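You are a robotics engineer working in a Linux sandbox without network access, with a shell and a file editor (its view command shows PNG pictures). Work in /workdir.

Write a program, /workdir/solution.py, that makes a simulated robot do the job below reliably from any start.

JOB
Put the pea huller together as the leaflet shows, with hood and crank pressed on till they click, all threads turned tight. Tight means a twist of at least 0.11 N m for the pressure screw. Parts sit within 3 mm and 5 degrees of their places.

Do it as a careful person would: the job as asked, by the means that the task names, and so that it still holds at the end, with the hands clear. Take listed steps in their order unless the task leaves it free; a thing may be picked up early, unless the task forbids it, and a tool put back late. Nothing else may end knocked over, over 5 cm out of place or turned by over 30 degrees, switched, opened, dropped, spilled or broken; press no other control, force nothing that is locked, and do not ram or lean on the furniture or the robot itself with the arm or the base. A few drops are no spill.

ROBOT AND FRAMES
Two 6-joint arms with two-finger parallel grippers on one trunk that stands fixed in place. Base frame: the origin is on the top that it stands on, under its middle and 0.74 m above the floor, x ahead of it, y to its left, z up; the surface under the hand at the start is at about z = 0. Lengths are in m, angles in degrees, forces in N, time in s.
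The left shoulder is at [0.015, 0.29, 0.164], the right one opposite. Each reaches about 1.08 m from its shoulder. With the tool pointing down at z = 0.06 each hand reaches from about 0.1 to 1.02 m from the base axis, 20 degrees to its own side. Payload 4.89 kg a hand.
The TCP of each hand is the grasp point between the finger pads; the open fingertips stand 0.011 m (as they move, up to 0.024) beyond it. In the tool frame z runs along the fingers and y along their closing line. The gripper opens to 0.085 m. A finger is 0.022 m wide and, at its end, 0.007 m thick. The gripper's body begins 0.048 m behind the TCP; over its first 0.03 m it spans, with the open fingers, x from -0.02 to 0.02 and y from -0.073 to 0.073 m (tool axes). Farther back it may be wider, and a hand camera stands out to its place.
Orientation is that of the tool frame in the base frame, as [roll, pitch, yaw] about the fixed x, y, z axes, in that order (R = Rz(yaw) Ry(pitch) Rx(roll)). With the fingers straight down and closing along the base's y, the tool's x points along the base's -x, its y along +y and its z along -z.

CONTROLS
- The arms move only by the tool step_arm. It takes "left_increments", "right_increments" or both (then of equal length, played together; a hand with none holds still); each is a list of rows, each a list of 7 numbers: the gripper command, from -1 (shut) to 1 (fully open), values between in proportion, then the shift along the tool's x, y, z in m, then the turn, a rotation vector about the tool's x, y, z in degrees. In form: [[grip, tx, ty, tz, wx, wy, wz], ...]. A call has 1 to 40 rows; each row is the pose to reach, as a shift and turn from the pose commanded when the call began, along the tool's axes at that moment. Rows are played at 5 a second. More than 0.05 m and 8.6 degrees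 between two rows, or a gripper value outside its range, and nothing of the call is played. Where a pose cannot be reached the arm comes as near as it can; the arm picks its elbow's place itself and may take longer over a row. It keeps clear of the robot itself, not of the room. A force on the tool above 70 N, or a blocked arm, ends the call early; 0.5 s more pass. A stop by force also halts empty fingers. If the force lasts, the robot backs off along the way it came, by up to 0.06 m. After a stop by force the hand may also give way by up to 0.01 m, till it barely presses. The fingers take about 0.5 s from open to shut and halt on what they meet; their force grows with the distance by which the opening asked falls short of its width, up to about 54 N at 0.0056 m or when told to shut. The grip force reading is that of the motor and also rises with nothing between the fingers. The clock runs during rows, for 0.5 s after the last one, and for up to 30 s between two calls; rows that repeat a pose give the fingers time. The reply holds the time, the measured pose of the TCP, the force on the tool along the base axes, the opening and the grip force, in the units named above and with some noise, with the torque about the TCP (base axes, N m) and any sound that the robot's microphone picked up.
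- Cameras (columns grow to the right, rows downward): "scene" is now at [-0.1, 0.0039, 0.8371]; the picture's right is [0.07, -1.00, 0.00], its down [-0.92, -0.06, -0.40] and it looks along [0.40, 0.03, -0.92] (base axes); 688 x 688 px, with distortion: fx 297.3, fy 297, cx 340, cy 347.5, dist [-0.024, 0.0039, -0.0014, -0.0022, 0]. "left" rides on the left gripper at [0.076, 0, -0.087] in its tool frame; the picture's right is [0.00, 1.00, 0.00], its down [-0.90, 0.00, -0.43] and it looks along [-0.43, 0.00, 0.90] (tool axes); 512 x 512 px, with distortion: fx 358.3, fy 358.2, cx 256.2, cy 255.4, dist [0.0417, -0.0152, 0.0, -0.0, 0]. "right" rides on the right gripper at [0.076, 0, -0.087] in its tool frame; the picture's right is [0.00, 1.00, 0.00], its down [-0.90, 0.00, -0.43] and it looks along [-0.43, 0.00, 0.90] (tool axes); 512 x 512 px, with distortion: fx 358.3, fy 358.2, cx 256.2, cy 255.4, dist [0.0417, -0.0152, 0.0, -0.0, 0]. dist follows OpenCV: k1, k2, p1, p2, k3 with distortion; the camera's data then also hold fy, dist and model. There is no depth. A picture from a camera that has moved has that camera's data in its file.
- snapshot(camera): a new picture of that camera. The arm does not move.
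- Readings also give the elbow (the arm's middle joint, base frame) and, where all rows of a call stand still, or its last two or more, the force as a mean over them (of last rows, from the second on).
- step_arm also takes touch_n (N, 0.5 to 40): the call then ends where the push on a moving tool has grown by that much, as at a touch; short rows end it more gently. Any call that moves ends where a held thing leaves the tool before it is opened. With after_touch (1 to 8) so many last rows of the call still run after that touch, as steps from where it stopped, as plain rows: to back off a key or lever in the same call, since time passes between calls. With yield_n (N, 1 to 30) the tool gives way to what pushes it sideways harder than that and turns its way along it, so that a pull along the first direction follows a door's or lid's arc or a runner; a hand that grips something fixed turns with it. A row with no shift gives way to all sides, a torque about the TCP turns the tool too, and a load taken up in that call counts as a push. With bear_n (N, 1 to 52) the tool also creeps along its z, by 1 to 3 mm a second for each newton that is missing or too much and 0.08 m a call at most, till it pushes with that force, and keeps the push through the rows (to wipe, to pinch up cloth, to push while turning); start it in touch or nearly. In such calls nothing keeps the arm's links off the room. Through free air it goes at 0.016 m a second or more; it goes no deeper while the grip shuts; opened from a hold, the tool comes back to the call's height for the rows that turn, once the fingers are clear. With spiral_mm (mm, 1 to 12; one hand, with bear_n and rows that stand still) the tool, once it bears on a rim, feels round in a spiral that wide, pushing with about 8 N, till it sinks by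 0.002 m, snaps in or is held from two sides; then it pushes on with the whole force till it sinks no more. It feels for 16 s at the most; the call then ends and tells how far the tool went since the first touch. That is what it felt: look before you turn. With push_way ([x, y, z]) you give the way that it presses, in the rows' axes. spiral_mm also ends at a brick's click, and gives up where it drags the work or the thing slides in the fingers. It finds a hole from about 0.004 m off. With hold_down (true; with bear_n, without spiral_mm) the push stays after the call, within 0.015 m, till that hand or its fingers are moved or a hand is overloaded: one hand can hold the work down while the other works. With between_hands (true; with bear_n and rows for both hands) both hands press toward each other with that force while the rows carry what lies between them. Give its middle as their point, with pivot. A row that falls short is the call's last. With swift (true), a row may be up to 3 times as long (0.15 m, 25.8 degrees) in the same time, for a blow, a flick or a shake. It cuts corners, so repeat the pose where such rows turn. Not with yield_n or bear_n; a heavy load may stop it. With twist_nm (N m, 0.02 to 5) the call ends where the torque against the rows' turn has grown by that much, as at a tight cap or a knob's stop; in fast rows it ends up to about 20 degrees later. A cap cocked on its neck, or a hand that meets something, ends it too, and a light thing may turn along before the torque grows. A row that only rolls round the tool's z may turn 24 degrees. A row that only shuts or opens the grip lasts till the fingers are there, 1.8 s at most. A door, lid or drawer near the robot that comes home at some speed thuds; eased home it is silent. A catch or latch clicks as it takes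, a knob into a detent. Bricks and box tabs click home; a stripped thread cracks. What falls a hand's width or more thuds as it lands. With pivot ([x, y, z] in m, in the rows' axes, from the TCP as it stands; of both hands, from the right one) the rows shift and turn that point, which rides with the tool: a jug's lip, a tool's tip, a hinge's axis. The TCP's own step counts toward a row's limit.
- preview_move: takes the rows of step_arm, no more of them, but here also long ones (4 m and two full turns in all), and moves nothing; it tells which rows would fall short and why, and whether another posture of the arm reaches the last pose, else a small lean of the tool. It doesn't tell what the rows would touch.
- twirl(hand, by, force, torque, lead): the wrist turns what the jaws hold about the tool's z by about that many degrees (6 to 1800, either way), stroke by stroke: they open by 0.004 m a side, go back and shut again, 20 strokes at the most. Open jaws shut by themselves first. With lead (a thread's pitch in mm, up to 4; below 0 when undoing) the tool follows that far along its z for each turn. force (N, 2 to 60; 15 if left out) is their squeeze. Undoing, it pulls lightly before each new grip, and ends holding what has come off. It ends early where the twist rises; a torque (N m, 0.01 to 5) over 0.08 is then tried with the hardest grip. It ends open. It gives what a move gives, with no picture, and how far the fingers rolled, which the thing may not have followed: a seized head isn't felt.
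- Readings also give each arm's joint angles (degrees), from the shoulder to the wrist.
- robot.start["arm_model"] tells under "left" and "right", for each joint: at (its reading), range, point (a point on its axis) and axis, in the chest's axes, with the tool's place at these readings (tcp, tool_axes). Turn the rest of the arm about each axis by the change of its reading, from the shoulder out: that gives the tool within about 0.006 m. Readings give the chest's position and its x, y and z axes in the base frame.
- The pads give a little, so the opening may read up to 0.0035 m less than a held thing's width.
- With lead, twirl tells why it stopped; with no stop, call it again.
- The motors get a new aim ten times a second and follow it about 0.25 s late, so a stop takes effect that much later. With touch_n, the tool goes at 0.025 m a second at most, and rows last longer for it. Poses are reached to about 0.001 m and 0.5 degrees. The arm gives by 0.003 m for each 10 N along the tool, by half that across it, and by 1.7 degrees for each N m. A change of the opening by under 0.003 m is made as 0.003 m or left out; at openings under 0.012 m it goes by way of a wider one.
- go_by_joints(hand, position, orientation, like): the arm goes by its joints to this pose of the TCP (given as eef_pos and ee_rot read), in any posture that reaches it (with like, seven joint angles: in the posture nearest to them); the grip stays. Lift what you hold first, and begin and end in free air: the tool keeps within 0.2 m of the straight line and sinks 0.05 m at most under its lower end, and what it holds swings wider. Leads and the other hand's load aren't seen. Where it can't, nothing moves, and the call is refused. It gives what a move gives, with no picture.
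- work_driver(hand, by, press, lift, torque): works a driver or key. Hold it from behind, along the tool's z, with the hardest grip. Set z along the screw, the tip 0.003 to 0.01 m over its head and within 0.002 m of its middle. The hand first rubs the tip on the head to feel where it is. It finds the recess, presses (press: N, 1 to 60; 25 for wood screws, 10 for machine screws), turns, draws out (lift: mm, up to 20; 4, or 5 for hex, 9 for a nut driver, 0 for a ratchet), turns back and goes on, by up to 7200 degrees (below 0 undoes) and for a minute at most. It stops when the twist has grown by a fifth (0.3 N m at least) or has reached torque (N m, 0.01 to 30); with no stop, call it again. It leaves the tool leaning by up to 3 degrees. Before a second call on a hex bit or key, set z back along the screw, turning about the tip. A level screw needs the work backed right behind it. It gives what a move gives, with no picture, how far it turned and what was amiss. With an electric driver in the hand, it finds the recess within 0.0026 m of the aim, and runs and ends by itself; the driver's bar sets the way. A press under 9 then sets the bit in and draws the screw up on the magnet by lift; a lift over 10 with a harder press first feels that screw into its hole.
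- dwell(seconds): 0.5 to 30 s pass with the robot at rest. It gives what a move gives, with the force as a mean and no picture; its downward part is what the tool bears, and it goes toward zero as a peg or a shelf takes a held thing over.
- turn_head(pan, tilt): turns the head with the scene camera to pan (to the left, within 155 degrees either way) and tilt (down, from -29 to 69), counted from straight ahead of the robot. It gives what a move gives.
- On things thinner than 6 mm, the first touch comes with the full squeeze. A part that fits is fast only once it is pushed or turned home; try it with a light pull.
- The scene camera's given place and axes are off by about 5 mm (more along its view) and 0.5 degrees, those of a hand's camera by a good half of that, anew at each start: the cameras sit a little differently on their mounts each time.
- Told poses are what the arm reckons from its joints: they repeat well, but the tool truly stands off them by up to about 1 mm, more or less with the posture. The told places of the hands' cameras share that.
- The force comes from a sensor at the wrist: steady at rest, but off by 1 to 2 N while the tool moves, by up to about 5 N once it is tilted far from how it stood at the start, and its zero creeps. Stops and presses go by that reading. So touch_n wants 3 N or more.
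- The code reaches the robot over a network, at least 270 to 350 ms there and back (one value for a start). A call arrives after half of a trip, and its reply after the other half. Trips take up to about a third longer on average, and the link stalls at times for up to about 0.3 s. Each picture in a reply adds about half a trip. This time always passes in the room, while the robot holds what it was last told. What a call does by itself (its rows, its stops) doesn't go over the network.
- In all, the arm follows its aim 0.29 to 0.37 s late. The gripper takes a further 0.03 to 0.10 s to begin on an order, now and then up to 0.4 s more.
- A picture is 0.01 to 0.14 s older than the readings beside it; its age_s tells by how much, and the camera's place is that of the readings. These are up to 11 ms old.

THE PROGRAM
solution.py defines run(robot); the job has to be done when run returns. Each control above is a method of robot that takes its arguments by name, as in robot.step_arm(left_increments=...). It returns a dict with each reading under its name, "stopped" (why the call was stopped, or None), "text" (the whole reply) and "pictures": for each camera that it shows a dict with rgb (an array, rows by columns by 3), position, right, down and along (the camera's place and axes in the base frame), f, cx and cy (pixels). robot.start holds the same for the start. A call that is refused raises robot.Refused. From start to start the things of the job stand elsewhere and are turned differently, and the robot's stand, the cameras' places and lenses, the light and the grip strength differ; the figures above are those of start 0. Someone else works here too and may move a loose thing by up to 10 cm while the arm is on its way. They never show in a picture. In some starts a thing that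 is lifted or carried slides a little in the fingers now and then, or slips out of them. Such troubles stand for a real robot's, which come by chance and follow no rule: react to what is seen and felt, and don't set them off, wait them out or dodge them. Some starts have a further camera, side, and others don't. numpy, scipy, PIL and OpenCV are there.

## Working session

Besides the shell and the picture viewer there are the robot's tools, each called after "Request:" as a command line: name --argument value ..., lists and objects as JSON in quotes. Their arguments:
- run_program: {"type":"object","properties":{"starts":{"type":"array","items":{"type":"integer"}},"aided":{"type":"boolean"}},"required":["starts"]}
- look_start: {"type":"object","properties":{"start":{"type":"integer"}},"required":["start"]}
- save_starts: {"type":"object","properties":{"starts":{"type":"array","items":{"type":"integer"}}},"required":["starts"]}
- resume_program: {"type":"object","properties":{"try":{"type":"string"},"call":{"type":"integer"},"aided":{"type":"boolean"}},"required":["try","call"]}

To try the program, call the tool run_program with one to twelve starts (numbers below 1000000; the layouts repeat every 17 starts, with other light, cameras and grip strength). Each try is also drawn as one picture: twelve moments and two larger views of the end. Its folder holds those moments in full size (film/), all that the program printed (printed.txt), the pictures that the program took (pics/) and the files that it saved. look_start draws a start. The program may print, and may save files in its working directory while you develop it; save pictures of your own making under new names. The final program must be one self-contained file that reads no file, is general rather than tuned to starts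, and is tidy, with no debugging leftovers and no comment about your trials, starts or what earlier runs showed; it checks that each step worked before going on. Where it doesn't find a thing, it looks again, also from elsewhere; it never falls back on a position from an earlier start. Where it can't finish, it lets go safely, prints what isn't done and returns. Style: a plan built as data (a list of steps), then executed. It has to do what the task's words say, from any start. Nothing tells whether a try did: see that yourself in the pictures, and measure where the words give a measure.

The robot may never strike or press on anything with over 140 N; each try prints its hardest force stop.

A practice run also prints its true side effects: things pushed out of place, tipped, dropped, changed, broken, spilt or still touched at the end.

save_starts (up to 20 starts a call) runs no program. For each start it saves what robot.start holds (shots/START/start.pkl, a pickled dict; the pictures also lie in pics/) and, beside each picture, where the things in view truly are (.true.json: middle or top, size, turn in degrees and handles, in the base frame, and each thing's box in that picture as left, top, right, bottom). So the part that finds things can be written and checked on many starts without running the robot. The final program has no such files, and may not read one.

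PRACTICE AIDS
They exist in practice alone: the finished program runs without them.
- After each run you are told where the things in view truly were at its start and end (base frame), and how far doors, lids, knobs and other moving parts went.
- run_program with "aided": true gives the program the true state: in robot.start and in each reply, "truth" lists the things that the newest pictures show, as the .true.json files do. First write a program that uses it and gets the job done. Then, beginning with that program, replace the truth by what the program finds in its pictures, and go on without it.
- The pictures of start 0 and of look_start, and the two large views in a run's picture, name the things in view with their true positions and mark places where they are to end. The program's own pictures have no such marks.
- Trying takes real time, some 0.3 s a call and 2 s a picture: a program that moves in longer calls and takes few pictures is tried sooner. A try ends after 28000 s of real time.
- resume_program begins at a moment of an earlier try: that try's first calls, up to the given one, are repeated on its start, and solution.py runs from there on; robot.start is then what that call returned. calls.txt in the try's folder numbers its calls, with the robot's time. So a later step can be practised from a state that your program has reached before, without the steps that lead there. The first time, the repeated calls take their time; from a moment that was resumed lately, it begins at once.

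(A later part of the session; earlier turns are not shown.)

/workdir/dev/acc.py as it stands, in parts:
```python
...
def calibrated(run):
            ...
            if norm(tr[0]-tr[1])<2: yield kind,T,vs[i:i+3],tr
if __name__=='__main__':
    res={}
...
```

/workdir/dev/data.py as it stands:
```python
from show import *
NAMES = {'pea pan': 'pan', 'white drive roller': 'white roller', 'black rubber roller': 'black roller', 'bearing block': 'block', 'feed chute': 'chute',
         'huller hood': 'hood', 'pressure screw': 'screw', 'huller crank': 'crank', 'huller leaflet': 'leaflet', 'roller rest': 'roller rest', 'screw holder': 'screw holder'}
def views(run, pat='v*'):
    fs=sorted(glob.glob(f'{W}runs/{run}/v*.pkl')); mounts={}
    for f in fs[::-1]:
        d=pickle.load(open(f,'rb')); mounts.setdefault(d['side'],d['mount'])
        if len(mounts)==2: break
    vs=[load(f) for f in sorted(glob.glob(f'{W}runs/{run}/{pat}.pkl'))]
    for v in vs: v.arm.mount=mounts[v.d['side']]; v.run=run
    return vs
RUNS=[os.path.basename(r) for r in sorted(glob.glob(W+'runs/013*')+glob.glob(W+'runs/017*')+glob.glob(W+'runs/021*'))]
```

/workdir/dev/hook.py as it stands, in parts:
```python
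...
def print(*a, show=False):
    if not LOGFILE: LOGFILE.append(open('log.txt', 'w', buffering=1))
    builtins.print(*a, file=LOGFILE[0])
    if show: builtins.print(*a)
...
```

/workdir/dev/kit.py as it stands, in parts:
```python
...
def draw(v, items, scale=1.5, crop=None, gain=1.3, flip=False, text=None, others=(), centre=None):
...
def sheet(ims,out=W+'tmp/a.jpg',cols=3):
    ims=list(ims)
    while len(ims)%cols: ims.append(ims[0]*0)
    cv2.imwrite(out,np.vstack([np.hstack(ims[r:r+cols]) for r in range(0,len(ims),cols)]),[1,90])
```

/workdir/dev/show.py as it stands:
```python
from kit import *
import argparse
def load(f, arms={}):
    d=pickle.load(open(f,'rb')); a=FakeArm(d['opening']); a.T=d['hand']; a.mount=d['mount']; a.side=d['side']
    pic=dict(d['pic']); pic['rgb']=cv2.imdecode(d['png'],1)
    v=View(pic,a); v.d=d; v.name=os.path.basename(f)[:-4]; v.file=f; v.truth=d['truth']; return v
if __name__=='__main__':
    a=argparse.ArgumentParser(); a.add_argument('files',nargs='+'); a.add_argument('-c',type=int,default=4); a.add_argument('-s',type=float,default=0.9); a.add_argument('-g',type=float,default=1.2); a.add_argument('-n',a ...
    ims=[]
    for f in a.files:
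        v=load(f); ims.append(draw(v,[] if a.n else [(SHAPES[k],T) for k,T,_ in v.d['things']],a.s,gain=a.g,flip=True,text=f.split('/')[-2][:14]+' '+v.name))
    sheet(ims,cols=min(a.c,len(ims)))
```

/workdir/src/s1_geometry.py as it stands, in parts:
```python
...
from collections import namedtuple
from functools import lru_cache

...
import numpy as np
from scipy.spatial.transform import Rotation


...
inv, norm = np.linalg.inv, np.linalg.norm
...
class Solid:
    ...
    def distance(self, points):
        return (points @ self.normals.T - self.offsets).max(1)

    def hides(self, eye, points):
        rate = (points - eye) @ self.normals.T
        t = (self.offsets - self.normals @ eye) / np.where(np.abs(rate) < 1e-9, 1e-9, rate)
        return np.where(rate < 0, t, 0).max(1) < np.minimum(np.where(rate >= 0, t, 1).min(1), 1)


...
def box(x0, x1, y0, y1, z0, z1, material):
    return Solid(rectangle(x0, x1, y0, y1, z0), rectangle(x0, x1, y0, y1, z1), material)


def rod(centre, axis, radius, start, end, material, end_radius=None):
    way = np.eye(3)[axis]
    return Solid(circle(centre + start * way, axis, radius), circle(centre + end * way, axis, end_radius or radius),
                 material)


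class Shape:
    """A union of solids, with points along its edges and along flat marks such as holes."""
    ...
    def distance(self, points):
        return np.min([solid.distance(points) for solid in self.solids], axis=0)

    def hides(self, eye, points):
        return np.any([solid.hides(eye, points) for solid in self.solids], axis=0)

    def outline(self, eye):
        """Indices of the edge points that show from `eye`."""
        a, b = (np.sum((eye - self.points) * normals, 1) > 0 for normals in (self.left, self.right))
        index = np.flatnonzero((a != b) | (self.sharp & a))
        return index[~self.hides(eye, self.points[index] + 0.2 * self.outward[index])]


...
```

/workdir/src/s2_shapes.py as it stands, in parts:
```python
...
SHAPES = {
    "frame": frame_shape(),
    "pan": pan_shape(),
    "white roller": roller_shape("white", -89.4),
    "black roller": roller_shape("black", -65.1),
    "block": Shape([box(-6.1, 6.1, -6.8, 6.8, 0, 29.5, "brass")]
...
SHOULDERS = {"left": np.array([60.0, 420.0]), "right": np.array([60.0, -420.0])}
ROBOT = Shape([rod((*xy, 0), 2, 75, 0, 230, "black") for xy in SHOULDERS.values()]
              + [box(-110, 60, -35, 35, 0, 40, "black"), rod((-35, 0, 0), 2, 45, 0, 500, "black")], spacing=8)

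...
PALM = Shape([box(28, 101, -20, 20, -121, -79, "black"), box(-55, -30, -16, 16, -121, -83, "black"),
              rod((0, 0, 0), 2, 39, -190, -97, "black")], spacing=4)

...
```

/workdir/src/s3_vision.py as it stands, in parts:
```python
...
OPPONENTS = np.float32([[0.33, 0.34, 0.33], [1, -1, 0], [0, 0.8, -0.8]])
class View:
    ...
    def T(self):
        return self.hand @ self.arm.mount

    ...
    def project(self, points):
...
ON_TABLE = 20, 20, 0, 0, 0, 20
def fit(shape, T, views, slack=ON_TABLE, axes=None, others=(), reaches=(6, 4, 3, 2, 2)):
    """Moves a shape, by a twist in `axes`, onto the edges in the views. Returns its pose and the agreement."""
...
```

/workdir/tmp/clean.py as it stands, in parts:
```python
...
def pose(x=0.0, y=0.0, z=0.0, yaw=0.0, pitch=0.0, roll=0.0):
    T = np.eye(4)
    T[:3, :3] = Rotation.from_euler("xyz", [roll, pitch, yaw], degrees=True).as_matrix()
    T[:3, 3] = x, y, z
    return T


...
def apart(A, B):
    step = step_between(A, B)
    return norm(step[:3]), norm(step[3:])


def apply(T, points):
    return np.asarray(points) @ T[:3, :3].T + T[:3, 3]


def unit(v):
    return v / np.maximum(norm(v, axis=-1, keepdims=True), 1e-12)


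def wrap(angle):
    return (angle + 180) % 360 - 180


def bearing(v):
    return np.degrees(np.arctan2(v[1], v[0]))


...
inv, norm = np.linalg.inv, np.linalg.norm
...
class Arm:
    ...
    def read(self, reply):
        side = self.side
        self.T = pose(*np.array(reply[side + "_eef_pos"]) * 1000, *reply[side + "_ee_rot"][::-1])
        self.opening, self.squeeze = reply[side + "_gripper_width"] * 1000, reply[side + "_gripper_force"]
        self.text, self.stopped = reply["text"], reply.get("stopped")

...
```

View /workdir/tmp/a.jpg

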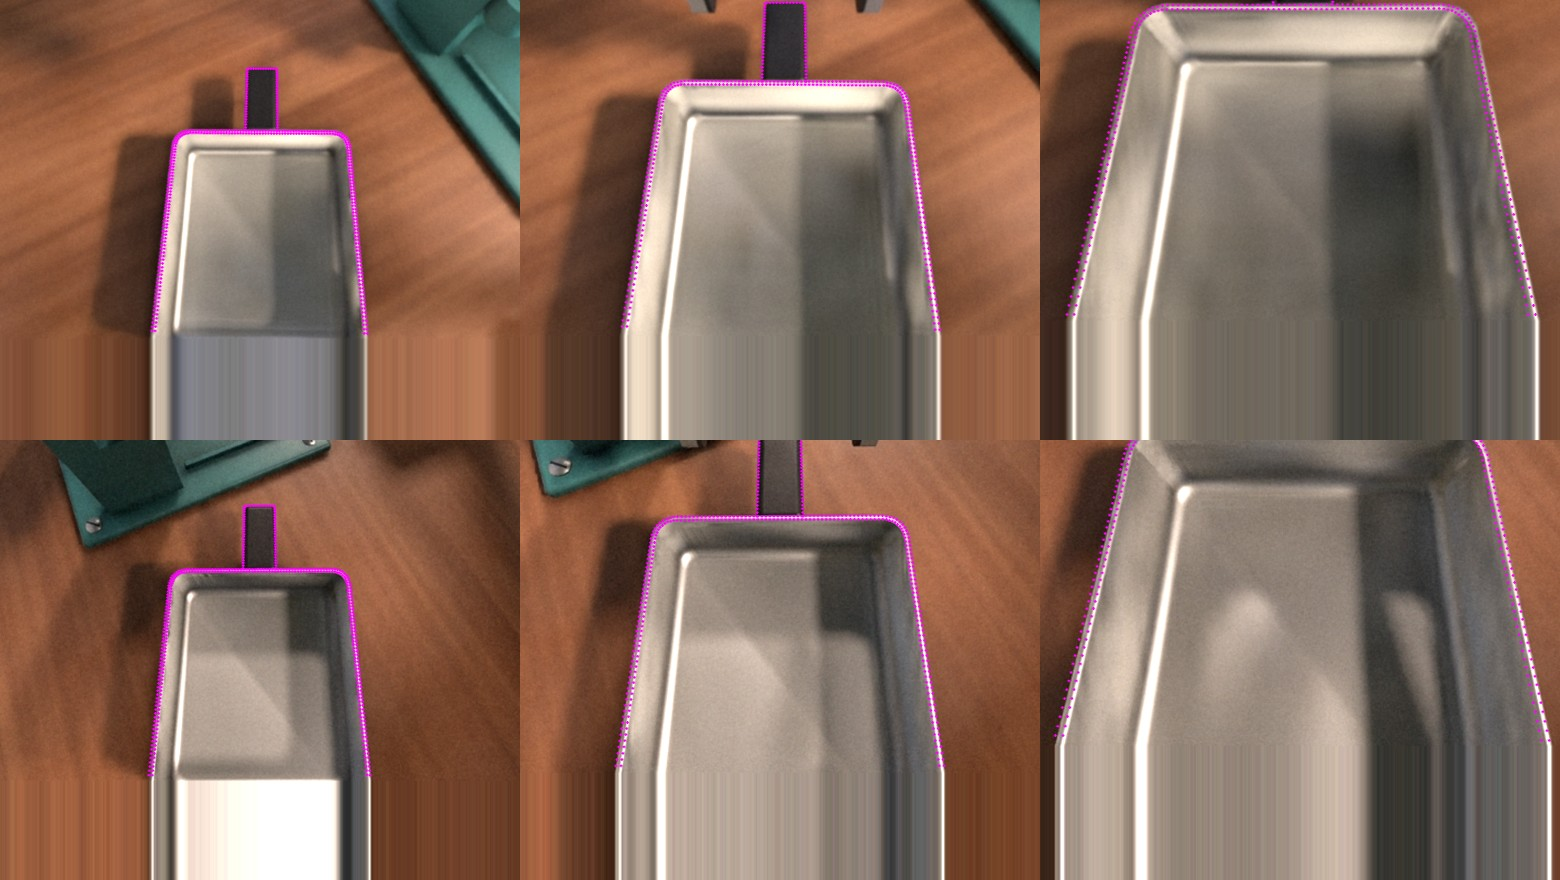

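```bash
cd /workdir/dev; cat > col.py <<'E'
from data import *
MAT=['table','teal','steel','black','white','brass','cream','red','wood','other']
def paint(v,bodies):
    lab=np.zeros((512,512),np.uint8); eye=v.T[:3,3]
    tb=v.project(np.array([(x,y,0.) for x,y in [(x,-600) for x in range(-100,600,50)]+[(600,y) for y in range(-600,600,50)]+[(x,600) for x in range(600,-100,-50)]+[(-100,y) for y in range(600,-600,-50)]]))
    lab[:]=9
    # table pixels by back projection
    u,w=np.meshgrid(np.arange(512),np.arange(512)); d=np.stack([(u-v.middle[0])/v.focal[0],(w-v.middle[1])/v.focal[1],u*0+1],-1)@v.T[:3,:3].T
    P=eye+d*(-eye[2]/np.minimum(d[...,2:],-1e-3)); lab[(P[...,0]>-50)&(P[...,0]<420)&(np.abs(P[...,1])<580)]=0
    so=[(apply(T,s.corners),s.material if sh not in (ROBOT,SHAPES['leaflet']) else 'other') for sh,T in bodies for s in sh.solids]
    so.sort(key=lambda s:s[0][:,2].max()+0.01*s[0][:,2].mean())
    so+=[(apply(v.hand,s.corners),'other') for s in v.fingers.solids]
    for c,m in so:
        if apply(inv(v.T),c)[:,2].max()>5: cv2.fillConvexPoly(lab,cv2.convexHull(np.int32(v.project(c)*8)),MAT.index(m),8,3)
    lab[-26:]=9
    return lab,P
if __name__=='__main__':
    F={m:[] for m in MAT}; ims=[]
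    for run in RUNS:
        vs=views(run); first=[v for v in vs if 'pick' in v.name]
        if not first: continue
        things=first[0].d['things']; bodies=[(SHAPES[k],T) for k,T,f in things]+[(ROBOT,np.eye(4))]
        for side in 'left','right':
            ss=[v for v in vs if v.d['side']==side and ('survey' in v.name or 'measure' in v.name)]; tabs=[]
            for v in ss:
                v.lab,_=paint(v,bodies); v.L=np.log(cv2.GaussianBlur(v.rgb.astype(np.float32),(0,0),1.0)+8); tabs.append(np.median(v.L[v.lab==0],0))
            ref=np.median(tabs,0); print(run,side,np.exp(ref).round(),(np.array(tabs)-ref).mean(1), np.std((np.array(tabs)@OPPONENTS.T)[:,1:],0))
            for v in ss:
                f=(v.L-ref)@OPPONENTS.T
                for i,m in enumerate(MAT[:-1]):
                    x=f[cv2.erode(np.uint8(v.lab==i),np.ones((5,5) if i else (15,15),np.uint8))>0]
                    if len(x): F[m].append(x[np.random.permutation(len(x))[:300]])
    F={m:np.vstack(x) for m,x in F.items() if x}; pickle.dump(F,open('../tmp/col.pkl','wb'))
    for m,x in F.items():
        im=np.zeros((300,600),np.float32)
        for k,(a,b) in enumerate(((x[:,1],x[:,2]),(x[:,1],x[:,0]/2))):
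            H=np.histogram2d(-b,a,300,[[-1,1],[-1.3,0.9]])[0]; H=cv2.GaussianBlur(H,(0,0),1); im[:,k*300:k*300+300]=(H/H.max())**0.4
        im=cv2.applyColorMap(np.uint8(im*255),cv2.COLORMAP_INFERNO); im[150]=90; im[:,[177,477]]=90; im[:,[0,300]]=255; cv2.putText(im,m,(5,15),0,.6,(255,255,255)); ims.append(cv2.resize(im,(520,260)))
        print(m,len(x),np.median(x,0),np.std(x,0))
    sheet(ims)
E
python3 col.py
```

```text
013_start0 left [133.  94.  69.] [ 0.15  0.   -0.09  0.08  0.01 -0.04 -0.  ] [0.02 0.02]
013_start0 right [134.  96.  72.] [ 0.03 -0.07  0.   -0.03  0.11  0.04 -0.07] [0.01 0.01]
017_start1 left [143. 103.  80.] [-0.02  0.03 -0.01 -0.03  0.01  0.    0.02] [0.01 0.01]
017_start1 right [159. 111.  83.] [ 0.   -0.02  0.   -0.01  0.03  0.04 -0.05] [0.01 0.01]
017_start2 left [153. 110.  85.] [-0.04  0.   -0.06 -0.02  0.04  0.04  0.03] [0.01 0.01]
017_start2 right [131.  91.  70.] [ 0.09 -0.02 -0.01  0.01  0.03  0.01 -0.05] [0.01 0.01]
017_start3 left [123.  88.  69.] [ 0.03  0.04 -0.01 -0.1   0.04 -0.   -0.04] [0.01 0.02]
017_start3 right [121.  87.  69.] [ 0.14  0.08 -0.09 -0.13  0.01 -0.   -0.01] [0.02 0.02]
017_start4 left [114.  73.  52.] [ 0.16  0.04 -0.13 -0.09 -0.06  0.09  0.  ] [0.01 0.01]
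017_start4 right [130.  84.  59.] [ 0.17  0.02 -0.06  0.    0.06 -0.06 -0.06] [0.02 0.01]
017_start5 left [133.  96.  74.] [ 0.04  0.05 -0.1  -0.11  0.01  0.05 -0.05] [0.02 0.02]
017_start5 right [132.  95.  70.] [ 0.21  0.01 -0.04 -0.12  0.08  0.01 -0.12] [0.02 0.02]
017_start6 left [130.  97.  75.] [ 0.14  0.05  0.01 -0.03  0.02 -0.05 -0.07] [0.01 0.02]
017_start6 right [154. 106.  81.] [ 0.06 -0.01  0.06 -0.05  0.    0.   -0.06] [0.02 0.01]
021_start1 left [143. 103.  80.] [-0.02  0.03 -0.01 -0.03  0.01 -0.    0.02] [0.01 0.01]
021_start1 right [159. 111.  83.] [ 0.   -0.02  0.   -0.01  0.03  0.04 -0.05] [0.02 0.01]
021_start10 left [125.  87.  65.] [ 0.09  0.04 -0.05  0.    0.03 -0.01 -0.01] [0.01 0.01]
021_start10 right [123.  84.  62.] [-0.12  0.03  0.01  0.01  0.01 -0.04 -0.01] [0.01 0.01]
021_start11 left [122.  83.  59.] [ 0.08 -0.    0.   -0.03  0.05 -0.07  0.  ] [0.01 0.01]
021_start11 right [126.  83.  60.] [ 0.22  0.06 -0.05 -0.03  0.   -0.04  0.08] [0.01 0.01]
021_start3 left [123.  87.  69.] [ 0.03  0.04 -0.01 -0.09  0.05 -0.   -0.04] [0.01 0.02]
021_start3 right [120.  87.  69.] [ 0.18  0.08 -0.09 -0.13  0.01 -0.   -0.01] [0.02 0.02]
021_start4 left [114.  73.  52.] [ 0.16  0.04 -0.13 -0.09 -0.05  0.1   0.  ] [0.01 0.01]
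021_start4 right [130.  84.  59.] [ 0.17  0.02 -0.06  0.    0.06 -0.06 -0.06] [0.02 0.01]
021_start7 left [153. 101.  72.] [ 0.    0.04  0.   -0.03  0.04 -0.04 -0.02] [0.01 0.01]
021_start7 right [132.  94.  73.] [ 0.14 -0.01  0.05 -0.01 -0.   -0.   -0.08] [0.02 0.02]
021_start8 left [121.  89.  70.] [ 0.11  0.11  0.03 -0.06 -0.02 -0.   -0.02] [0.02 0.02]
021_start8 right [131.  94.  72.] [ 0.14 -0.02 -0.   -0.03 -0.01  0.04  0.02] [0.02 0.02]
021_start9 left [168. 122.  97.] [-0.07 -0.03  0.01 -0.01 -0.02  0.08  0.01] [0.04 0.02]
021_start9 right [177. 129. 101.] [ 0.12  0.07 -0.04 -0.09  0.    0.03 -0.09] [0.01 0.01]
table 63000 [0.02 0.   0.  ] [0.19 0.05 0.05]
teal 54507 [-0.14 -0.84 -0.22] [0.3  0.12 0.03]
steel 60900 [ 0.27 -0.34 -0.19] [0.32 0.09 0.06]
black 54385 [-0.65 -0.31 -0.22] [0.31 0.05 0.04]
white 46076 [ 0.73 -0.32 -0.18] [0.22 0.03 0.03]
brass 42758 [-0.6   0.08  0.47] [0.55 0.21 0.14]
cream 38047 [ 0.66 -0.28 -0.1 ] [0.28 0.04 0.03]
red 31417 [-0.14  0.57 -0.16] [0.27 0.15 0.05]
wood 55800 [ 0.21 -0.16  0.02] [0.28 0.05 0.04]
```

View /workdir/tmp/a.jpg

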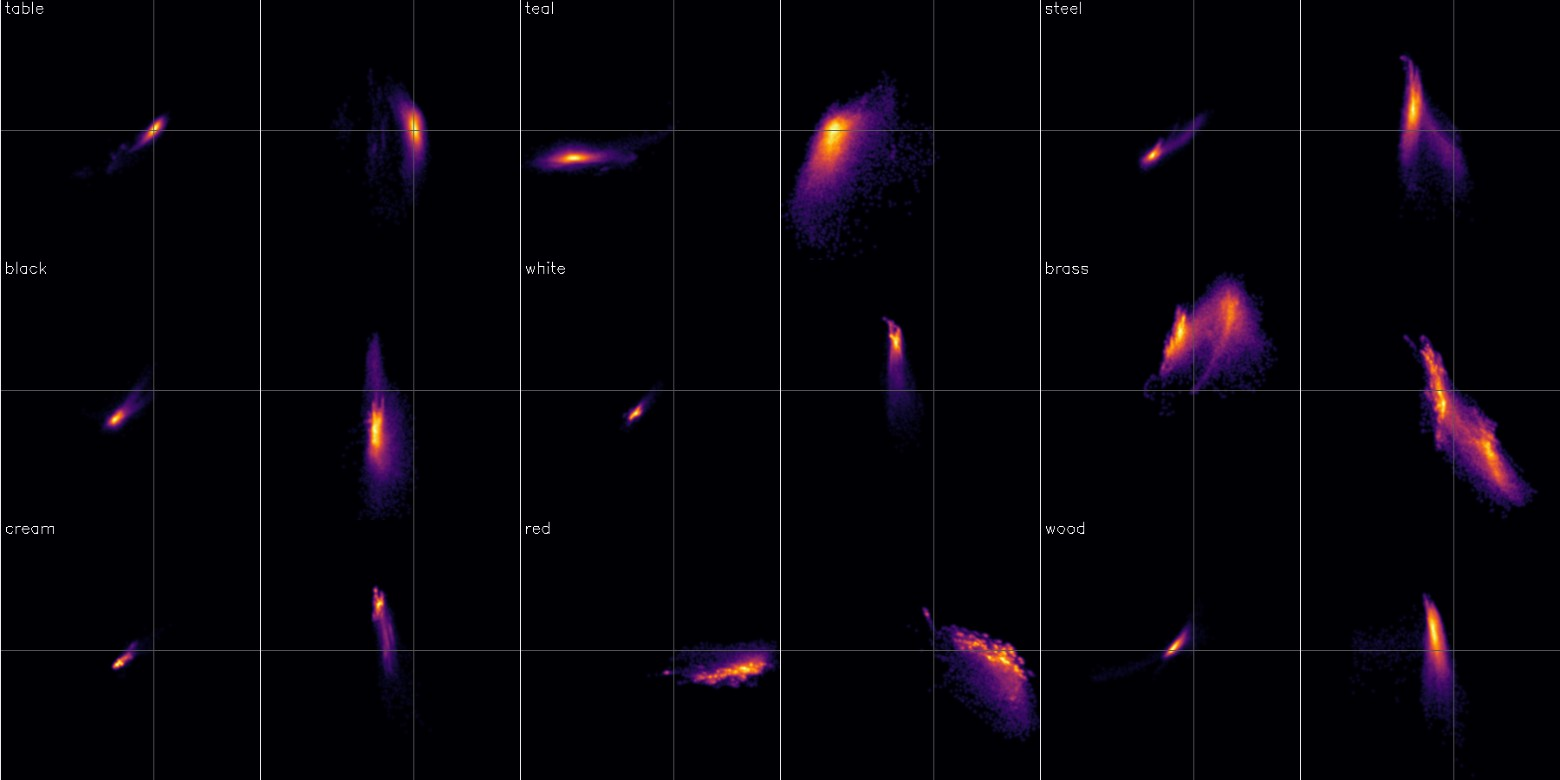

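```bash
cd /workdir/dev; cat > col2.py <<'E'
import pickle, numpy as np
np.set_printoptions(precision=2,suppress=True)
F=pickle.load(open('../tmp/col.pkl','rb'))
for m,x in F.items():
    x=x.copy(); x[:,2]-=0.75*x[:,1]; K={'steel':2,'brass':2,'table':2}.get(m,1)
    o=np.argsort(x[:,1] if m!='table' else x[:,0]); mu=np.array([np.median(x[c],0) for c in ([o[:len(o)*3//4],o[len(o)*7//8:]] if K==2 else [o])]); sg=np.array([x.std(0)]*K)*.5; pi=np.ones(K)/K
    for it in range(60):
        d=(((x[:,None]-mu)/sg)**2).sum(2); ll=np.log(pi)-np.log(sg).sum(1)-3.5*np.log1p(d/4); r=np.exp(ll-ll.max(1,keepdims=True)); r/=r.sum(1,keepdims=True)
        w=r*7/(4+d); mu=(w.T@x)/w.sum(0)[:,None]; sg=np.sqrt((w[...,None]*(x[:,None]-mu)**2).sum(0)/r.sum(0)[:,None]); pi=r.mean(0)
    for k in range(K): print(m,f'{pi[k]:.2f}',mu[k],sg[k].round(3).tolist())
E
python3 col2.py; cat > tb.py <<'E'
from col import *
for run in RUNS[::2]:
    vs=views(run,'v*survey'); Ps=[]
    for v in vs:
        lab,P=paint(v,[]); L=np.log(cv2.GaussianBlur(v.rgb.astype(np.float32),(0,0),1.0)+8); f=(L-np.median(L[lab==0],0))@OPPONENTS.T
        m=cv2.erode(np.uint8((np.abs(f[...,1])<0.1)&(np.abs(f[...,2]-.75*f[...,1])<0.06)),np.ones((7,7),np.uint8))>0; Ps.append(P[m])
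    print(run,np.percentile(np.vstack(Ps)[:,:2],[0.02,0.3,99.7,99.98],axis=0).T.round().tolist())
E
python3 tb.py
```

```text
table 0.72 [-0.02  0.01  0.  ] [0.133, 0.025, 0.019]
table 0.28 [ 0.13 -0.03 -0.  ] [0.111, 0.038, 0.018]
teal 1.00 [-0.15 -0.84  0.42] [0.221, 0.072, 0.053]
steel 0.91 [ 0.3  -0.34  0.07] [0.215, 0.03, 0.019]
steel 0.09 [-0.27 -0.08  0.01] [0.208, 0.077, 0.026]
black 1.00 [-0.64 -0.31  0.02] [0.219, 0.033, 0.019]
white 1.00 [ 0.72 -0.32  0.06] [0.135, 0.022, 0.013]
brass 0.49 [-0.08 -0.11  0.5 ] [0.291, 0.054, 0.072]
brass 0.51 [-0.96  0.28  0.34] [0.229, 0.08, 0.118]
cream 1.00 [ 0.64 -0.29  0.12] [0.18, 0.027, 0.013]
red 1.00 [-0.16  0.56 -0.57] [0.191, 0.106, 0.067]
wood 1.00 [ 0.22 -0.16  0.14] [0.22, 0.031, 0.015]
013_start0 [[-1.0, 1.0, 750.0, 762.0], [-627.0, -622.0, 622.0, 627.0]]
017_start2 [[1.0, 4.0, 751.0, 764.0], [-675.0, -669.0, 569.0, 575.0]]
017_start4 [[-2.0, 2.0, 741.0, 759.0], [-625.0, -621.0, 625.0, 629.0]]
017_start6 [[-0.0, 2.0, 747.0, 760.0], [-728.0, -723.0, 519.0, 525.0]]
021_start10 [[1.0, 5.0, 749.0, 760.0], [-575.0, -569.0, 669.0, 678.0]]
021_start3 [[-1.0, 6.0, 731.0, 754.0], [-626.0, -621.0, 622.0, 627.0]]
021_start7 [[1.0, 4.0, 745.0, 764.0], [-626.0, -620.0, 621.0, 627.0]]
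021_start9 [[-4.0, -0.0, 704.0, 713.0], [-478.0, -473.0, 726.0, 771.0]]
```

```bash
cd /workdir; python3 - <<'E'
s=open('src/s1_geometry.py').read()
s=s.replace('''from scipy.spatial.transform import Rotation
''','''from scipy.spatial import ConvexHull
from scipy.spatial.transform import Rotation
''').replace("from functools import lru_cache","from functools import cached_property, lru_cache")
s=s.replace('''    def hides(self, eye, points):
        rate = (points - eye) @ self.normals.T
        t = (self.offsets - self.normals @ eye) / np.where(np.abs(rate) < 1e-9, 1e-9, rate)
        return np.where(rate < 0, t, 0).max(1) < np.minimum(np.where(rate >= 0, t, 1).min(1), 1)
''','''    def entry(self, eye, rays):
        """After how many of their lengths the rays from `eye` meet the body; infinite where they miss it."""
        rate = rays @ self.normals.T
        t = (self.offsets - self.normals @ eye) / np.where(np.abs(rate) < 1e-9, 1e-9, rate)
        near = np.where(rate < 0, t, 0).max(1)
        return np.where(near < np.where(rate >= 0, t, np.inf).min(1), near, np.inf)
''')
s=s.replace("return np.any([solid.hides(eye, points) for solid in self.solids], axis=0)","return np.any([solid.entry(eye, points - eye) < 1 for solid in self.solids], axis=0)")
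s=s.replace('''    def outline(self, eye):''','''    @cached_property
    def skin(self):
        """Points spread evenly over the surface, with their normals and materials."""
        hulls = [ConvexHull(solid.corners) for solid in self.solids]
        a, b, c = np.vstack([hull.points[hull.simplices] for hull in hulls]).transpose(1, 0, 2)
        normals = np.vstack([hull.equations[:, :3] for hull in hulls])
        materials = np.repeat([solid.material for solid in self.solids], [len(hull.simplices) for hull in hulls])
        area, k = np.cumsum(norm(np.cross(b - a, c - a), axis=1)), np.arange(400) + 0.5
        face = np.searchsorted(area, area[-1] * k / len(k))
        u, v = np.sqrt(k * 0.7549 % 1)[:, None], (k * 0.5698 % 1)[:, None]
        points = a[face] * (1 - u) + b[face] * u * (1 - v) + c[face] * u * v
        bare = self.distance(points + 0.3 * normals[face]) > 0
        return points[bare], normals[face][bare], materials[face][bare]

    def outline(self, eye):''')
open('src/s1_geometry.py','w').write(s)
s=open('src/s2_shapes.py').read()
s=s.replace('''ROBOT = Shape([rod((*xy, 0), 2, 75, 0, 230, "black") for xy in SHOULDERS.values()]
              + [box(-110, 60, -35, 35, 0, 40, "black"), rod((-35, 0, 0), 2, 45, 0, 500, "black")], spacing=8)''','''ROBOT = Shape([rod((*xy, 0), 2, 75, 0, 230, "other") for xy in SHOULDERS.values()]
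              + [box(-110, 60, -35, 35, 0, 40, "other"), rod((-35, 0, 0), 2, 45, 0, 500, "other")], spacing=8)''')
open('src/s2_shapes.py','w').write(s)
E
cd dev; cat > t11.py <<'E'
from data import *
ims=[]
for run,pat in (('021_start9','v003*'),('021_start9','v010*'),('021_start9','v008*'),('021_start7','v001*'),('021_start7','v003*'),('017_start6','v010*')):
    v=views(run,pat)[0]; ims.append(draw(v,[(ROBOT,np.eye(4))],1,flip=True,gain=1.5))
sheet(ims)
E
python3 t11.py
```

```text
(no output)
```

View /workdir/tmp/a.jpg

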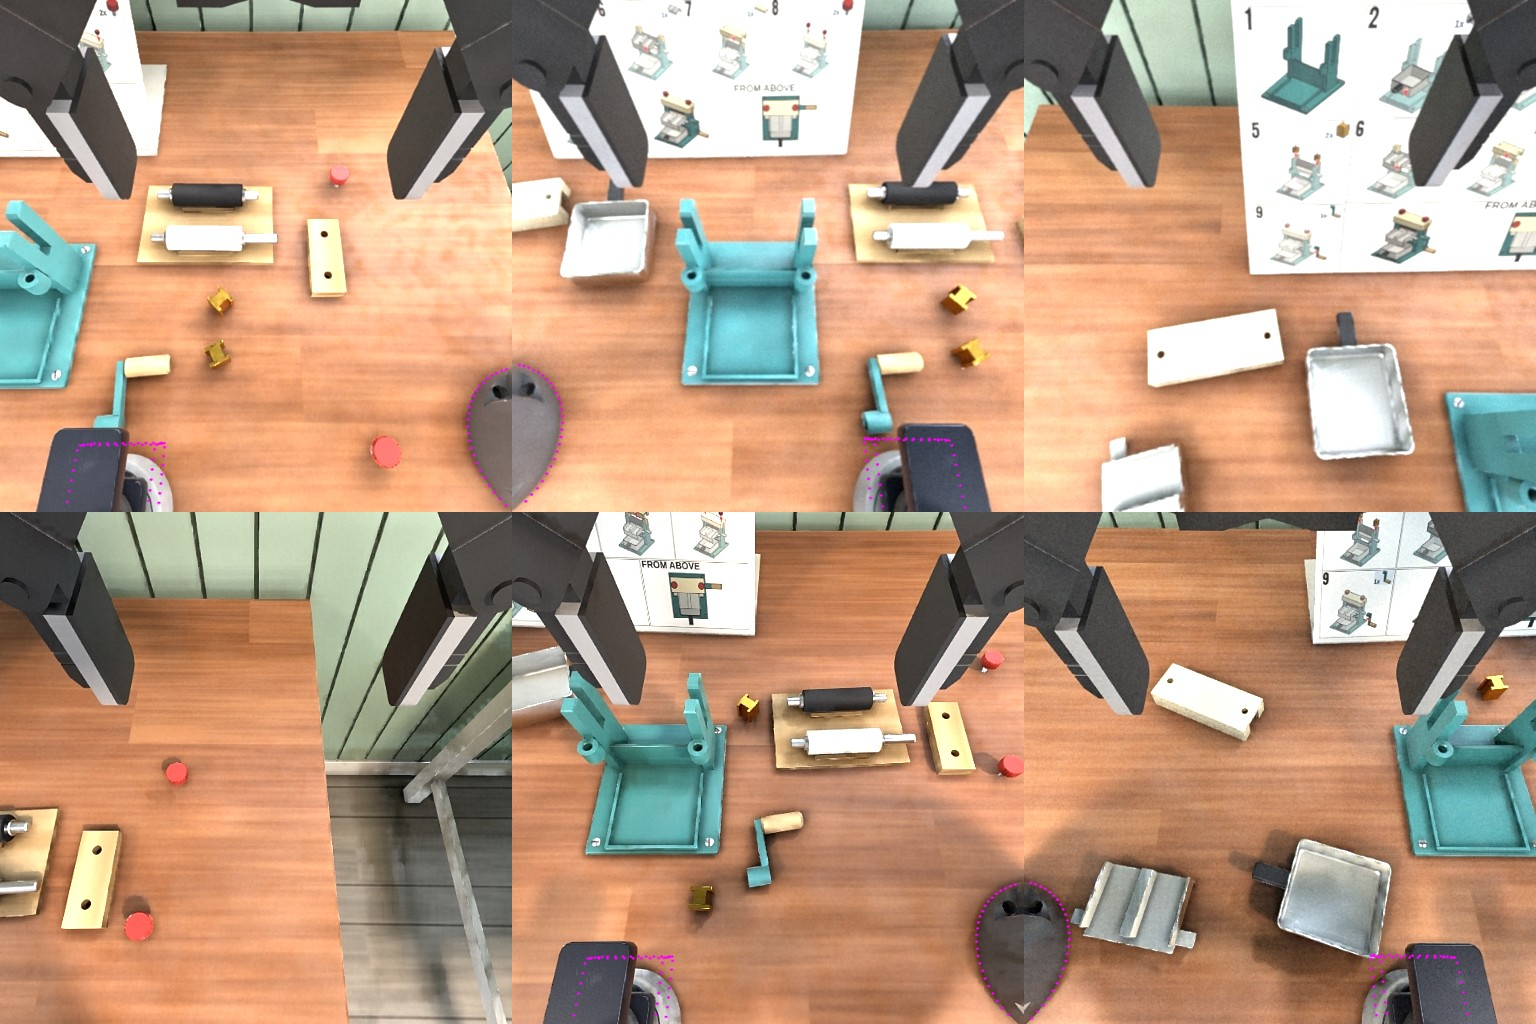

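```bash
cd /workdir; python3 -c "
import cv2,numpy as np
a=cv2.imread('shots/12/pics/000_scene.png'); b=cv2.imread('shots/14/pics/000_scene.png')
cv2.imwrite('tmp/a.jpg',np.hstack([a,b]))"; ls shots/12/pics; python3 - <<'E'
import json,glob
for s in range(17):
    d={}
    for f in glob.glob(f'/workdir/shots/{s}/pics/*.true.json'):
        j=json.load(open(f)); j=j if isinstance(j,list) else j.get('things',j)
        for t in j: d[(t['name'],tuple(t['centre']))]=t
    print(s,' '.join(f"{k[0].split()[-1][:5]}({k[1][0]*1000:.0f},{k[1][1]*1000:.0f})" for k in sorted(d) if 'rubber' not in k[0] and 'drive' not in k[0]))
E
```

```text
000_left.json
000_left.png
000_left.true.json
000_right.json
000_right.png
000_right.true.json
000_scene.json
000_scene.png
000_scene.true.json
000_side.json
000_side.png
000_side.true.json
0 block(213,-363) block(428,-282) chute(262,349) crank(159,-176) hood(392,342) leafl(560,96) pan(246,160) screw(441,-356) rest(332,-240) holde(315,-365)
1 block(393,-84) block(402,-594) chute(141,117) crank(80,-186) hood(444,262) leafl(609,-70) pan(330,78) screw(350,-576) screw(436,-292) holde(315,-465)
2 block(406,-78) block(471,-335) chute(199,158) crank(114,-220) hood(351,272) leafl(604,-54) pan(358,135) screw(186,-144) screw(392,-496) holde(315,-415)
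3 block(116,-77) block(221,-260) chute(274,214) crank(144,-164) hood(434,352) leafl(617,3) pan(125,176) screw(343,-428) screw(460,-174) holde(315,-365)
4 block(212,-423) block(465,-271) chute(37,272) crank(203,-170) hood(353,382) leafl(592,21) pan(260,168) screw(118,-188) screw(459,-386) rest(333,-185) holde(315,-365)
5 block(230,-367) block(466,-290) chute(89,168) crank(216,-255) hood(354,242) leafl(577,5) pan(286,110) screw(83,-66) screw(352,-217) rest(332,-338) holde(315,-465)
6 block(119,-283) block(387,-162) chute(107,271) crank(194,-251) hood(369,225) leafl(587,-129) pan(122,89) screw(368,-563) screw(440,-346) holde(315,-465)
7 block(113,-62) block(354,-104) chute(167,296) crank(169,-140) hood(355,372) leafl(603,97) pan(391,165) screw(433,-445) rest(332,-224) holde(315,-365)
8 block(373,-107) block(430,-319) chute(96,163) crank(171,-127) hood(372,349) leafl(592,-42) pan(324,196) screw(78,-148) screw(191,-279)
9 block(143,-87) block(203,-88) crank(105,-2) hood(331,470) leafl(522,229) pan(297,325) screw(53,-252) screw(381,-241) rest(316,-66)
10 block(34,-129) block(416,-275) chute(58,217) crank(119,-116) hood(335,339) leafl(603,50) pan(248,205) screw(156,-296) screw(373,-21) rest(315,-157) holde(315,-315)
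11 block(48,-225) block(356,-317) chute(33,131) crank(92,-139) hood(344,449) leafl(539,70) pan(188,253) screw(346,-370) screw(424,-206) rest(278,-175)
12 block(331,-418) block(331,-361) chute(63,262) crank(3,-261) hood(210,309) leafl(514,-129) pan(248,67) screw(271,-111) screw(325,-205) holde(215,-465)
13 block(183,-284) block(431,-278) chute(246,420) crank(137,-58) hood(395,372) leafl(579,13) pan(137,200) screw(126,-225) screw(370,66) rest(361,-141) holde(315,-315)
14 block(338,-58) block(351,134) chute(203,347) crank(114,-62) hood(383,353) leafl(541,53) pan(238,193) screw(195,-392) screw(466,-203) rest(319,-172) holde(315,-315)
15 block(169,-133) block(405,23) chute(377,439) crank(112,-39) hood(99,222) leafl(599,85) pan(375,222) screw(460,-302) screw(493,-164) rest(328,-102) holde(315,-265)
16 block(398,-102) block(474,-314) chute(105,261) crank(102,-198) hood(331,315) leafl(596,-33) pan(238,56) screw(417,-191) rest(316,-317) holde(315,-465)
```

View /workdir/tmp/a.jpg

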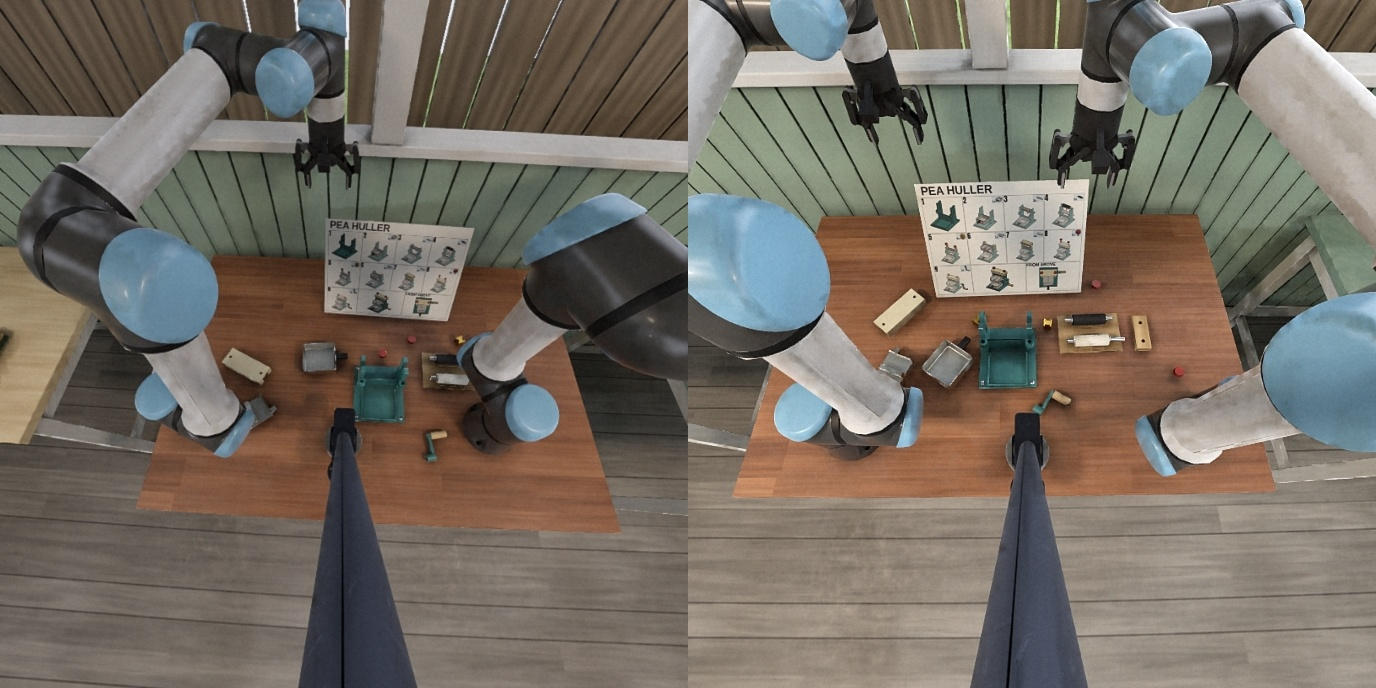

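```bash
cd /workdir; python3 - <<'E'
s=open('src/s2_shapes.py').read()
s=s.replace('''[box(-110, 60, -35, 35, 0, 40, "other"), rod((-35, 0, 0), 2, 45, 0, 500, "other")], spacing=8)''','''[rod((0, 0, 0), 2, 58, 0, 25, "other"), box(-40, 73, -29, 29, 0, 110, "other"),
                 rod((-35, 0, 0), 2, 45, 0, 500, "other")], spacing=8)''')
s=s.replace('''rod((0, 0, 0), 2, 39, -190, -97, "black")], spacing=4)''','''rod((0, 0, 0), 2, 39, -190, -97, "black"), rod((0, 0, 0), 2, 50, -290, -190, "black")], spacing=4)''')
open('src/s2_shapes.py','w').write(s)
E
cat > src/s4_finding.py <<'E'


# ---------------------------------------------------------------- finding things by their colours

# Mean and spread of each material against the table: brightness, redness and yellowness, as logarithms.
COLOURS = {
    "table": [((0.0, 0.0, 0.0), (0.2, 0.04, 0.025))],
    "teal": [((-0.15, -0.84, 0.42), (0.3, 0.1, 0.07))],
    "steel": [((0.3, -0.34, 0.07), (0.3, 0.04, 0.025))],
    "black": [((-0.64, -0.31, 0.02), (0.25, 0.045, 0.025))],
    "white": [((0.7, -0.32, 0.06), (0.2, 0.035, 0.02))],
    "cream": [((0.6, -0.29, 0.12), (0.25, 0.035, 0.02))],
    "wood": [((0.22, -0.16, 0.14), (0.25, 0.04, 0.025))],
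    "brass": [((-0.08, -0.11, 0.5), (0.35, 0.07, 0.09)), ((-0.96, 0.28, 0.34), (0.3, 0.1, 0.13))],
    "red": [((-0.16, 0.56, -0.57), (0.3, 0.15, 0.1))],
}
MATERIALS = list(COLOURS)
HUES = np.float32([[0.33, 0.34, 0.33], [1, -1, 0], [-0.75, 1.55, -0.8]])


class Survey:
    """A view at half size as rays from the camera, with the hue of each and the spot where it meets the table."""

    def __init__(self, view):
        self.view, self.eye = view, view.T[:3, 3]
        self.hue = cv2.transform(np.log(cv2.pyrDown(view.rgb.astype(np.float32)) + 8), HUES)
        self.size = self.hue.shape[:2]
        pixels = 2.0 * np.mgrid[:self.size[1], :self.size[0]].T.reshape(-1, 1, 2)
        lens = np.c_[np.diag(np.r_[view.focal, 1])[:, :2], np.r_[view.middle, 1]]
        flat = cv2.undistortPoints(pixels, lens, view.distortion)[:, 0]
        self.rays = unit(np.c_[flat, np.ones(len(flat))]) @ view.T[:3, :3].T
        self.depth = self.eye[2] / np.maximum(-self.rays[:, 2], 0.1)
        self.ground = self.eye + self.rays * self.depth[:, None]

    def render(self, bodies):
        """The distance and the material that each ray meets first; -1 stands for one that is not known."""
        depth, material = self.depth.copy(), np.zeros(len(self.rays), int)
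        for shape, T in [*bodies, (ROBOT, np.eye(4)), (self.view.fingers, self.view.hand)]:
            eye, rays = apply(inv(T), self.eye), self.rays @ T[:3, :3]
            plain = shape not in (SHAPES["leaflet"], ROBOT, self.view.fingers)
            for solid in shape.solids:
                middle = unit(solid.corners.mean(0) - eye)
                widest = (unit(solid.corners - eye) @ middle).min()
                near = np.flatnonzero(rays @ middle >= (widest if widest > 0 else -1))
                entry = solid.entry(eye, rays[near])
                first = entry < depth[near]
                depth[near[first]], material[near[first]] = entry[first], MATERIALS.index(solid.material) if plain else -1
        return depth, material

    def matches(self):
        """For each ray and material: near 1 where no other material suits the hue better."""
        hue = self.hue.reshape(-1, 3) - self.view.arm.table_hue
        odds = np.float32([np.max([(1 + np.sum(((hue - mean) / spread) ** 2, 1) / 4) ** -3.5 / np.prod(spread)
                                   for mean, spread in blends], 0) for blends in COLOURS.values()])
        return np.sqrt(odds / np.maximum(odds.max(0), 1))


def measure_table(arm, views):
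    """Sets the table's hue for an arm's camera; returns spots of the table that the views show."""
    surveys = [Survey(view) for view in views]
    arm.table_hue = np.median(np.vstack([s.hue.reshape(-1, 3)[(s.ground[:, 0] < 450) & (np.abs(s.ground[:, 1]) < 450)]
                                         for s in surveys]), 0)
    plain = [cv2.erode(np.uint8(s.matches()[0].reshape(s.size) > 0.9), np.ones((5, 5))).ravel() > 0 for s in surveys]
    return np.vstack([s.ground[mask, :2] for s, mask in zip(surveys, plain)])


class Evidence(Survey):
    """What a view shows of each material beyond the things that are known."""

    def __init__(self, view, bodies, table):
        super().__init__(view)
        self.depth, material = self.render(bodies)
        off_table = (material == 0) & np.any((self.ground[:, :2] < table[0]) | (self.ground[:, :2] > table[1]), 1)
        unknown = np.uint8((material < 0) | off_table).reshape(self.size)
        unknown[[0, -12], :] = unknown[:, [0, -1]] = unknown[-12:] = 1
        self.known = cv2.dilate(unknown, np.ones((5, 5))).ravel() == 0
        match = self.matches()
        self.gain = (match - np.take_along_axis(match, material.clip(0)[None], 0)) * self.known

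    def weigh(self, shape, poses):
        """For each pose: the share of the surface that shows, and that share weighed by its evidence."""
        points, normals, names = shape.skin
        eyes = np.einsum("nij,ni->nj", poses[:, :3, :3], self.eye - poses[:, :3, 3])
        sight = np.float32(eyes[:, None] - points)
        distance = np.sqrt(np.einsum("npi,npi->np", sight, sight))
        facing = np.einsum("npi,pi->np", sight, np.float32(normals)).clip(0) / distance
        uv = self.view.project(points @ poses[:, :3, :3].transpose(0, 2, 1) + poses[:, None, :3, 3])
        uv = (uv / 2 + 0.5).astype(int).clip(0, np.array(self.size[::-1]) - 1)
        ray = uv[..., 1] * self.size[1] + uv[..., 0]
        weight = facing * self.known[ray] * (distance < self.depth[ray] + 6)
        return np.array([weight.mean(1), (weight * self.gain[[MATERIALS.index(name) for name in names], ray]).mean(1)])

    def guesses(self, shape, stances, count, rng):
        """Poses that put a point of the shape on a ray which shows its material."""
        points, _, names = shape.skin
        material = max(set(names), key=list(names).count)
        gain = cv2.erode(self.gain[MATERIALS.index(material)].reshape(self.size), np.ones((2, 2))).ravel()
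        chance = gain.clip(0) ** 2 * np.minimum(self.depth, 600) ** 2 + 1e-9
        ray = rng.choice(len(chance), count, p=chance / chance.sum())
        poses = np.array(stances or [np.eye(4)])[rng.integers(len(stances) or 1, size=count)]
        turns = Rotation.from_euler("z", rng.uniform(-4, 4, (count, 1))) if stances else Rotation.random(count, rng)
        poses[:, :3, :3] = turns.as_matrix() @ poses[:, :3, :3]
        lever = np.einsum("nij,nj->ni", poses[:, :3, :3], rng.choice(points[names == material], count))
        if stances:
            depth = (self.eye[2] - lever[:, 2] - poses[:, 2, 3]) / np.maximum(-self.rays[ray, 2], 0.1)
        else:
            depth = self.depth[ray] - rng.uniform(0, 1, count) ** 2 * 150
        poses[:, :3, 3] = self.eye + self.rays[ray] * depth[:, None] - lever
        return poses


Found = namedtuple("Found", "T agreement colour share")
FREE = 20, 20, 20, 20, 20, 20


def judge(shape, T, agreed, evidence):
    shown, gain = sum(e.weigh(shape, T[None]) for e in evidence)[:, 0]
    return Found(T, agreed, gain / max(shown, 0.05), gain / len(evidence))


def distinct(shape, poses, scores, count, gap):
    """The best poses that do not fill the same space."""
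    chosen, corners = [], shape.corners - shape.corners.mean(0)
    spreads = poses[:, :3, :3] @ (corners.T @ corners / len(corners)) @ poses[:, :3, :3].transpose(0, 2, 1)
    marks = np.c_[poses[:, :3] @ np.r_[shape.centre, 1], poses[:, :3] @ np.r_[shape.corners.mean(0), 1],
                  2 * spreads.reshape(-1, 9) / shape.radius, 3 * gap * np.abs(poses[:, 2, :2]), gap * poses[:, 2, 2]]
    for k in np.argsort(-scores):
        if len(chosen) < count and np.all(norm(marks[chosen] - marks[k], axis=1) > gap):
            chosen.append(k)
    return poses[chosen]


def search(shape, stances, views, bodies, table, around=None, within=np.inf):
    """The pose of a shape that suits the views best: in one of its stances on the table or, with none, any pose."""
    rng, evidence = np.random.default_rng(0), [Evidence(view, bodies, table) for view in views]
    slack = ON_TABLE if stances else FREE

    def scores(poses):
        return sum(e.weigh(shape, poses)[1] for e in evidence)

    poses = np.vstack([e.guesses(shape, stances, 2400 // len(views), rng) for e in evidence])
    if around is not None:
        gaps = norm(poses[:, :2] @ np.r_[shape.centre, 1] - around[:2], axis=1)
        poses = poses[gaps <= max(within, gaps.min())]
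    size = 0.3 * shape.radius
    for count, scale in (40, 1), (30, 0.7), (20, 0.5), (12, 0.3), (10, 0.2), (8, 0.1):
        poses = np.repeat(distinct(shape, poses, scores(poses), count, size), 20, 0)
        steps = rng.normal(size=(len(poses), 6)) * np.sign(slack) * np.repeat([size, 0.3], 3) * scale
        steps[::20] = 0
        centres = poses[:, :3] @ np.r_[shape.centre, 1] + steps[:, :3]
        poses[:, :3, :3] = Rotation.from_rotvec(steps[:, 3:]).as_matrix() @ poses[:, :3, :3]
        poses[:, :3, 3] = centres - poses[:, :3, :3] @ shape.centre
    finds = []
    for T in distinct(shape, poses, scores(poses), 6, size):
        best = sorted(evidence, key=lambda e: -e.weigh(shape, T[None])[0, 0] / norm(e.eye - T[:3, 3]))[:3]
        finds.append(judge(shape, *fit(shape, T, [e.view for e in best], slack, others=bodies), evidence))
    most = max(max(found.share for found in finds), 1e-6)
    return max(finds, key=lambda found: found.agreement + found.share / most)
E
cd dev; cat > find.py <<'E'
from acc import *
import time
def stance(kind,pitch=0,roll=0,z=0):
    T=pose(pitch=pitch,roll=roll); return pose(z=z-apply(T,SHAPES[kind].corners)[:,2].min())@T
HOME={k:[stance(k,z=8 if k.endswith('roller') else 0)] for k in SHAPES}
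ORDER=['frame','leaflet','pan','hood','chute','black roller','white roller','roller rest','crank','screw holder','block','block','screw','screw']
def stock(run,pats=('survey',)):
    vs,frames=calibrated(run); ss=[v for v in vs if any(p in v.name for p in pats)]
    spots=np.vstack([measure_table([v for v in ss if v.d['side']==side][0].arm,[v for v in ss if v.d['side']==side]) for side in ('left','right')])
    table=np.percentile(spots,(0.05,99.95),axis=0)+[[-5],[5]]; table[0,0]=-130
    truth={(NAMES[t['name']],tuple(t['centre'])):t for v in vs if 'survey' in v.name or 'measure' in v.name for t in v.truth}
    bodies=[]; out=[]
    for kind in ORDER:
        t0=time.time(); f=search(SHAPES[kind],HOME[kind],ss,bodies,table); bodies.append((SHAPES[kind],f.T)); c=apply(f.T,SHAPES[kind].centre)
        ts=[t for (k,_),t in truth.items() if k==kind]
        if kind=='frame': e,dy=apart(f.T,frames['left'])
        elif ts:
            t=min(ts,key=lambda t:norm(np.array(t['centre'])*1000-c)); e=norm((np.array(t['centre'])*1000-c)[:2])
            dy=wrap(bearing(f.T[:2,0])-t['yaw']-{'crank':0,'screw holder':0}.get(kind,90))
            if kind not in ('pan','chute','crank'): dy=wrap(2*dy)/2
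            if kind=='screw' or kind.endswith('roller'): dy=0
        else: e=dy=-1
        out.append(f"{kind[:7]} {'!!' if e>4 or abs(dy)>5 else ''}{e:.0f}/{dy:.0f} a{f.agreement*100:.0f} c{f.colour*100:.0f}")
    print(run,' | '.join(out),f'{time.time()-t0:.1f}s',flush=True)
    return ss,bodies,table
if __name__=='__main__':
    for run in sys.argv[1:]:
        ss,bodies,table=stock(run)
    sheet([draw(v,bodies,1,flip=True,gain=1.2) for v in ss])
E
time python3 find.py 021_start10 021_start9
```

```text
021_start10 frame 0/0 a85 c97 | leaflet 3/-1 a91 c82 | pan 1/-0 a82 c70 | hood 1/0 a92 c91 | chute 1/0 a88 c97 | black r 1/0 a89 c85 | white r 1/0 a82 c86 | roller  1/-0 a71 c89 | crank 3/1 a88 c90 | screw h 1/-0 a88 c91 | block 1/0 a78 c86 | block 0/0 a85 c95 | screw 0/0 a94 c82 | screw 0/0 a87 c91 1.8s
021_start9 frame 0/0 a73 c97 | leaflet !!20/0 a58 c76 | pan 2/1 a70 c54 | hood 2/-0 a93 c50 | chute !!600/76 a44 c23 | black r 1/0 a66 c83 | white r 1/0 a60 c45 | roller  1/-0 a63 c86 | crank 3/-0 a70 c88 | screw h 1/-0 a90 c93 | block 3/-0 a82 c84 | block 1/1 a80 c88 | screw 1/0 a97 c82 | screw 1/0 a95 c92 1.9s
real	0m58.982s
user	1m6.932s
sys	0m3.208s
```

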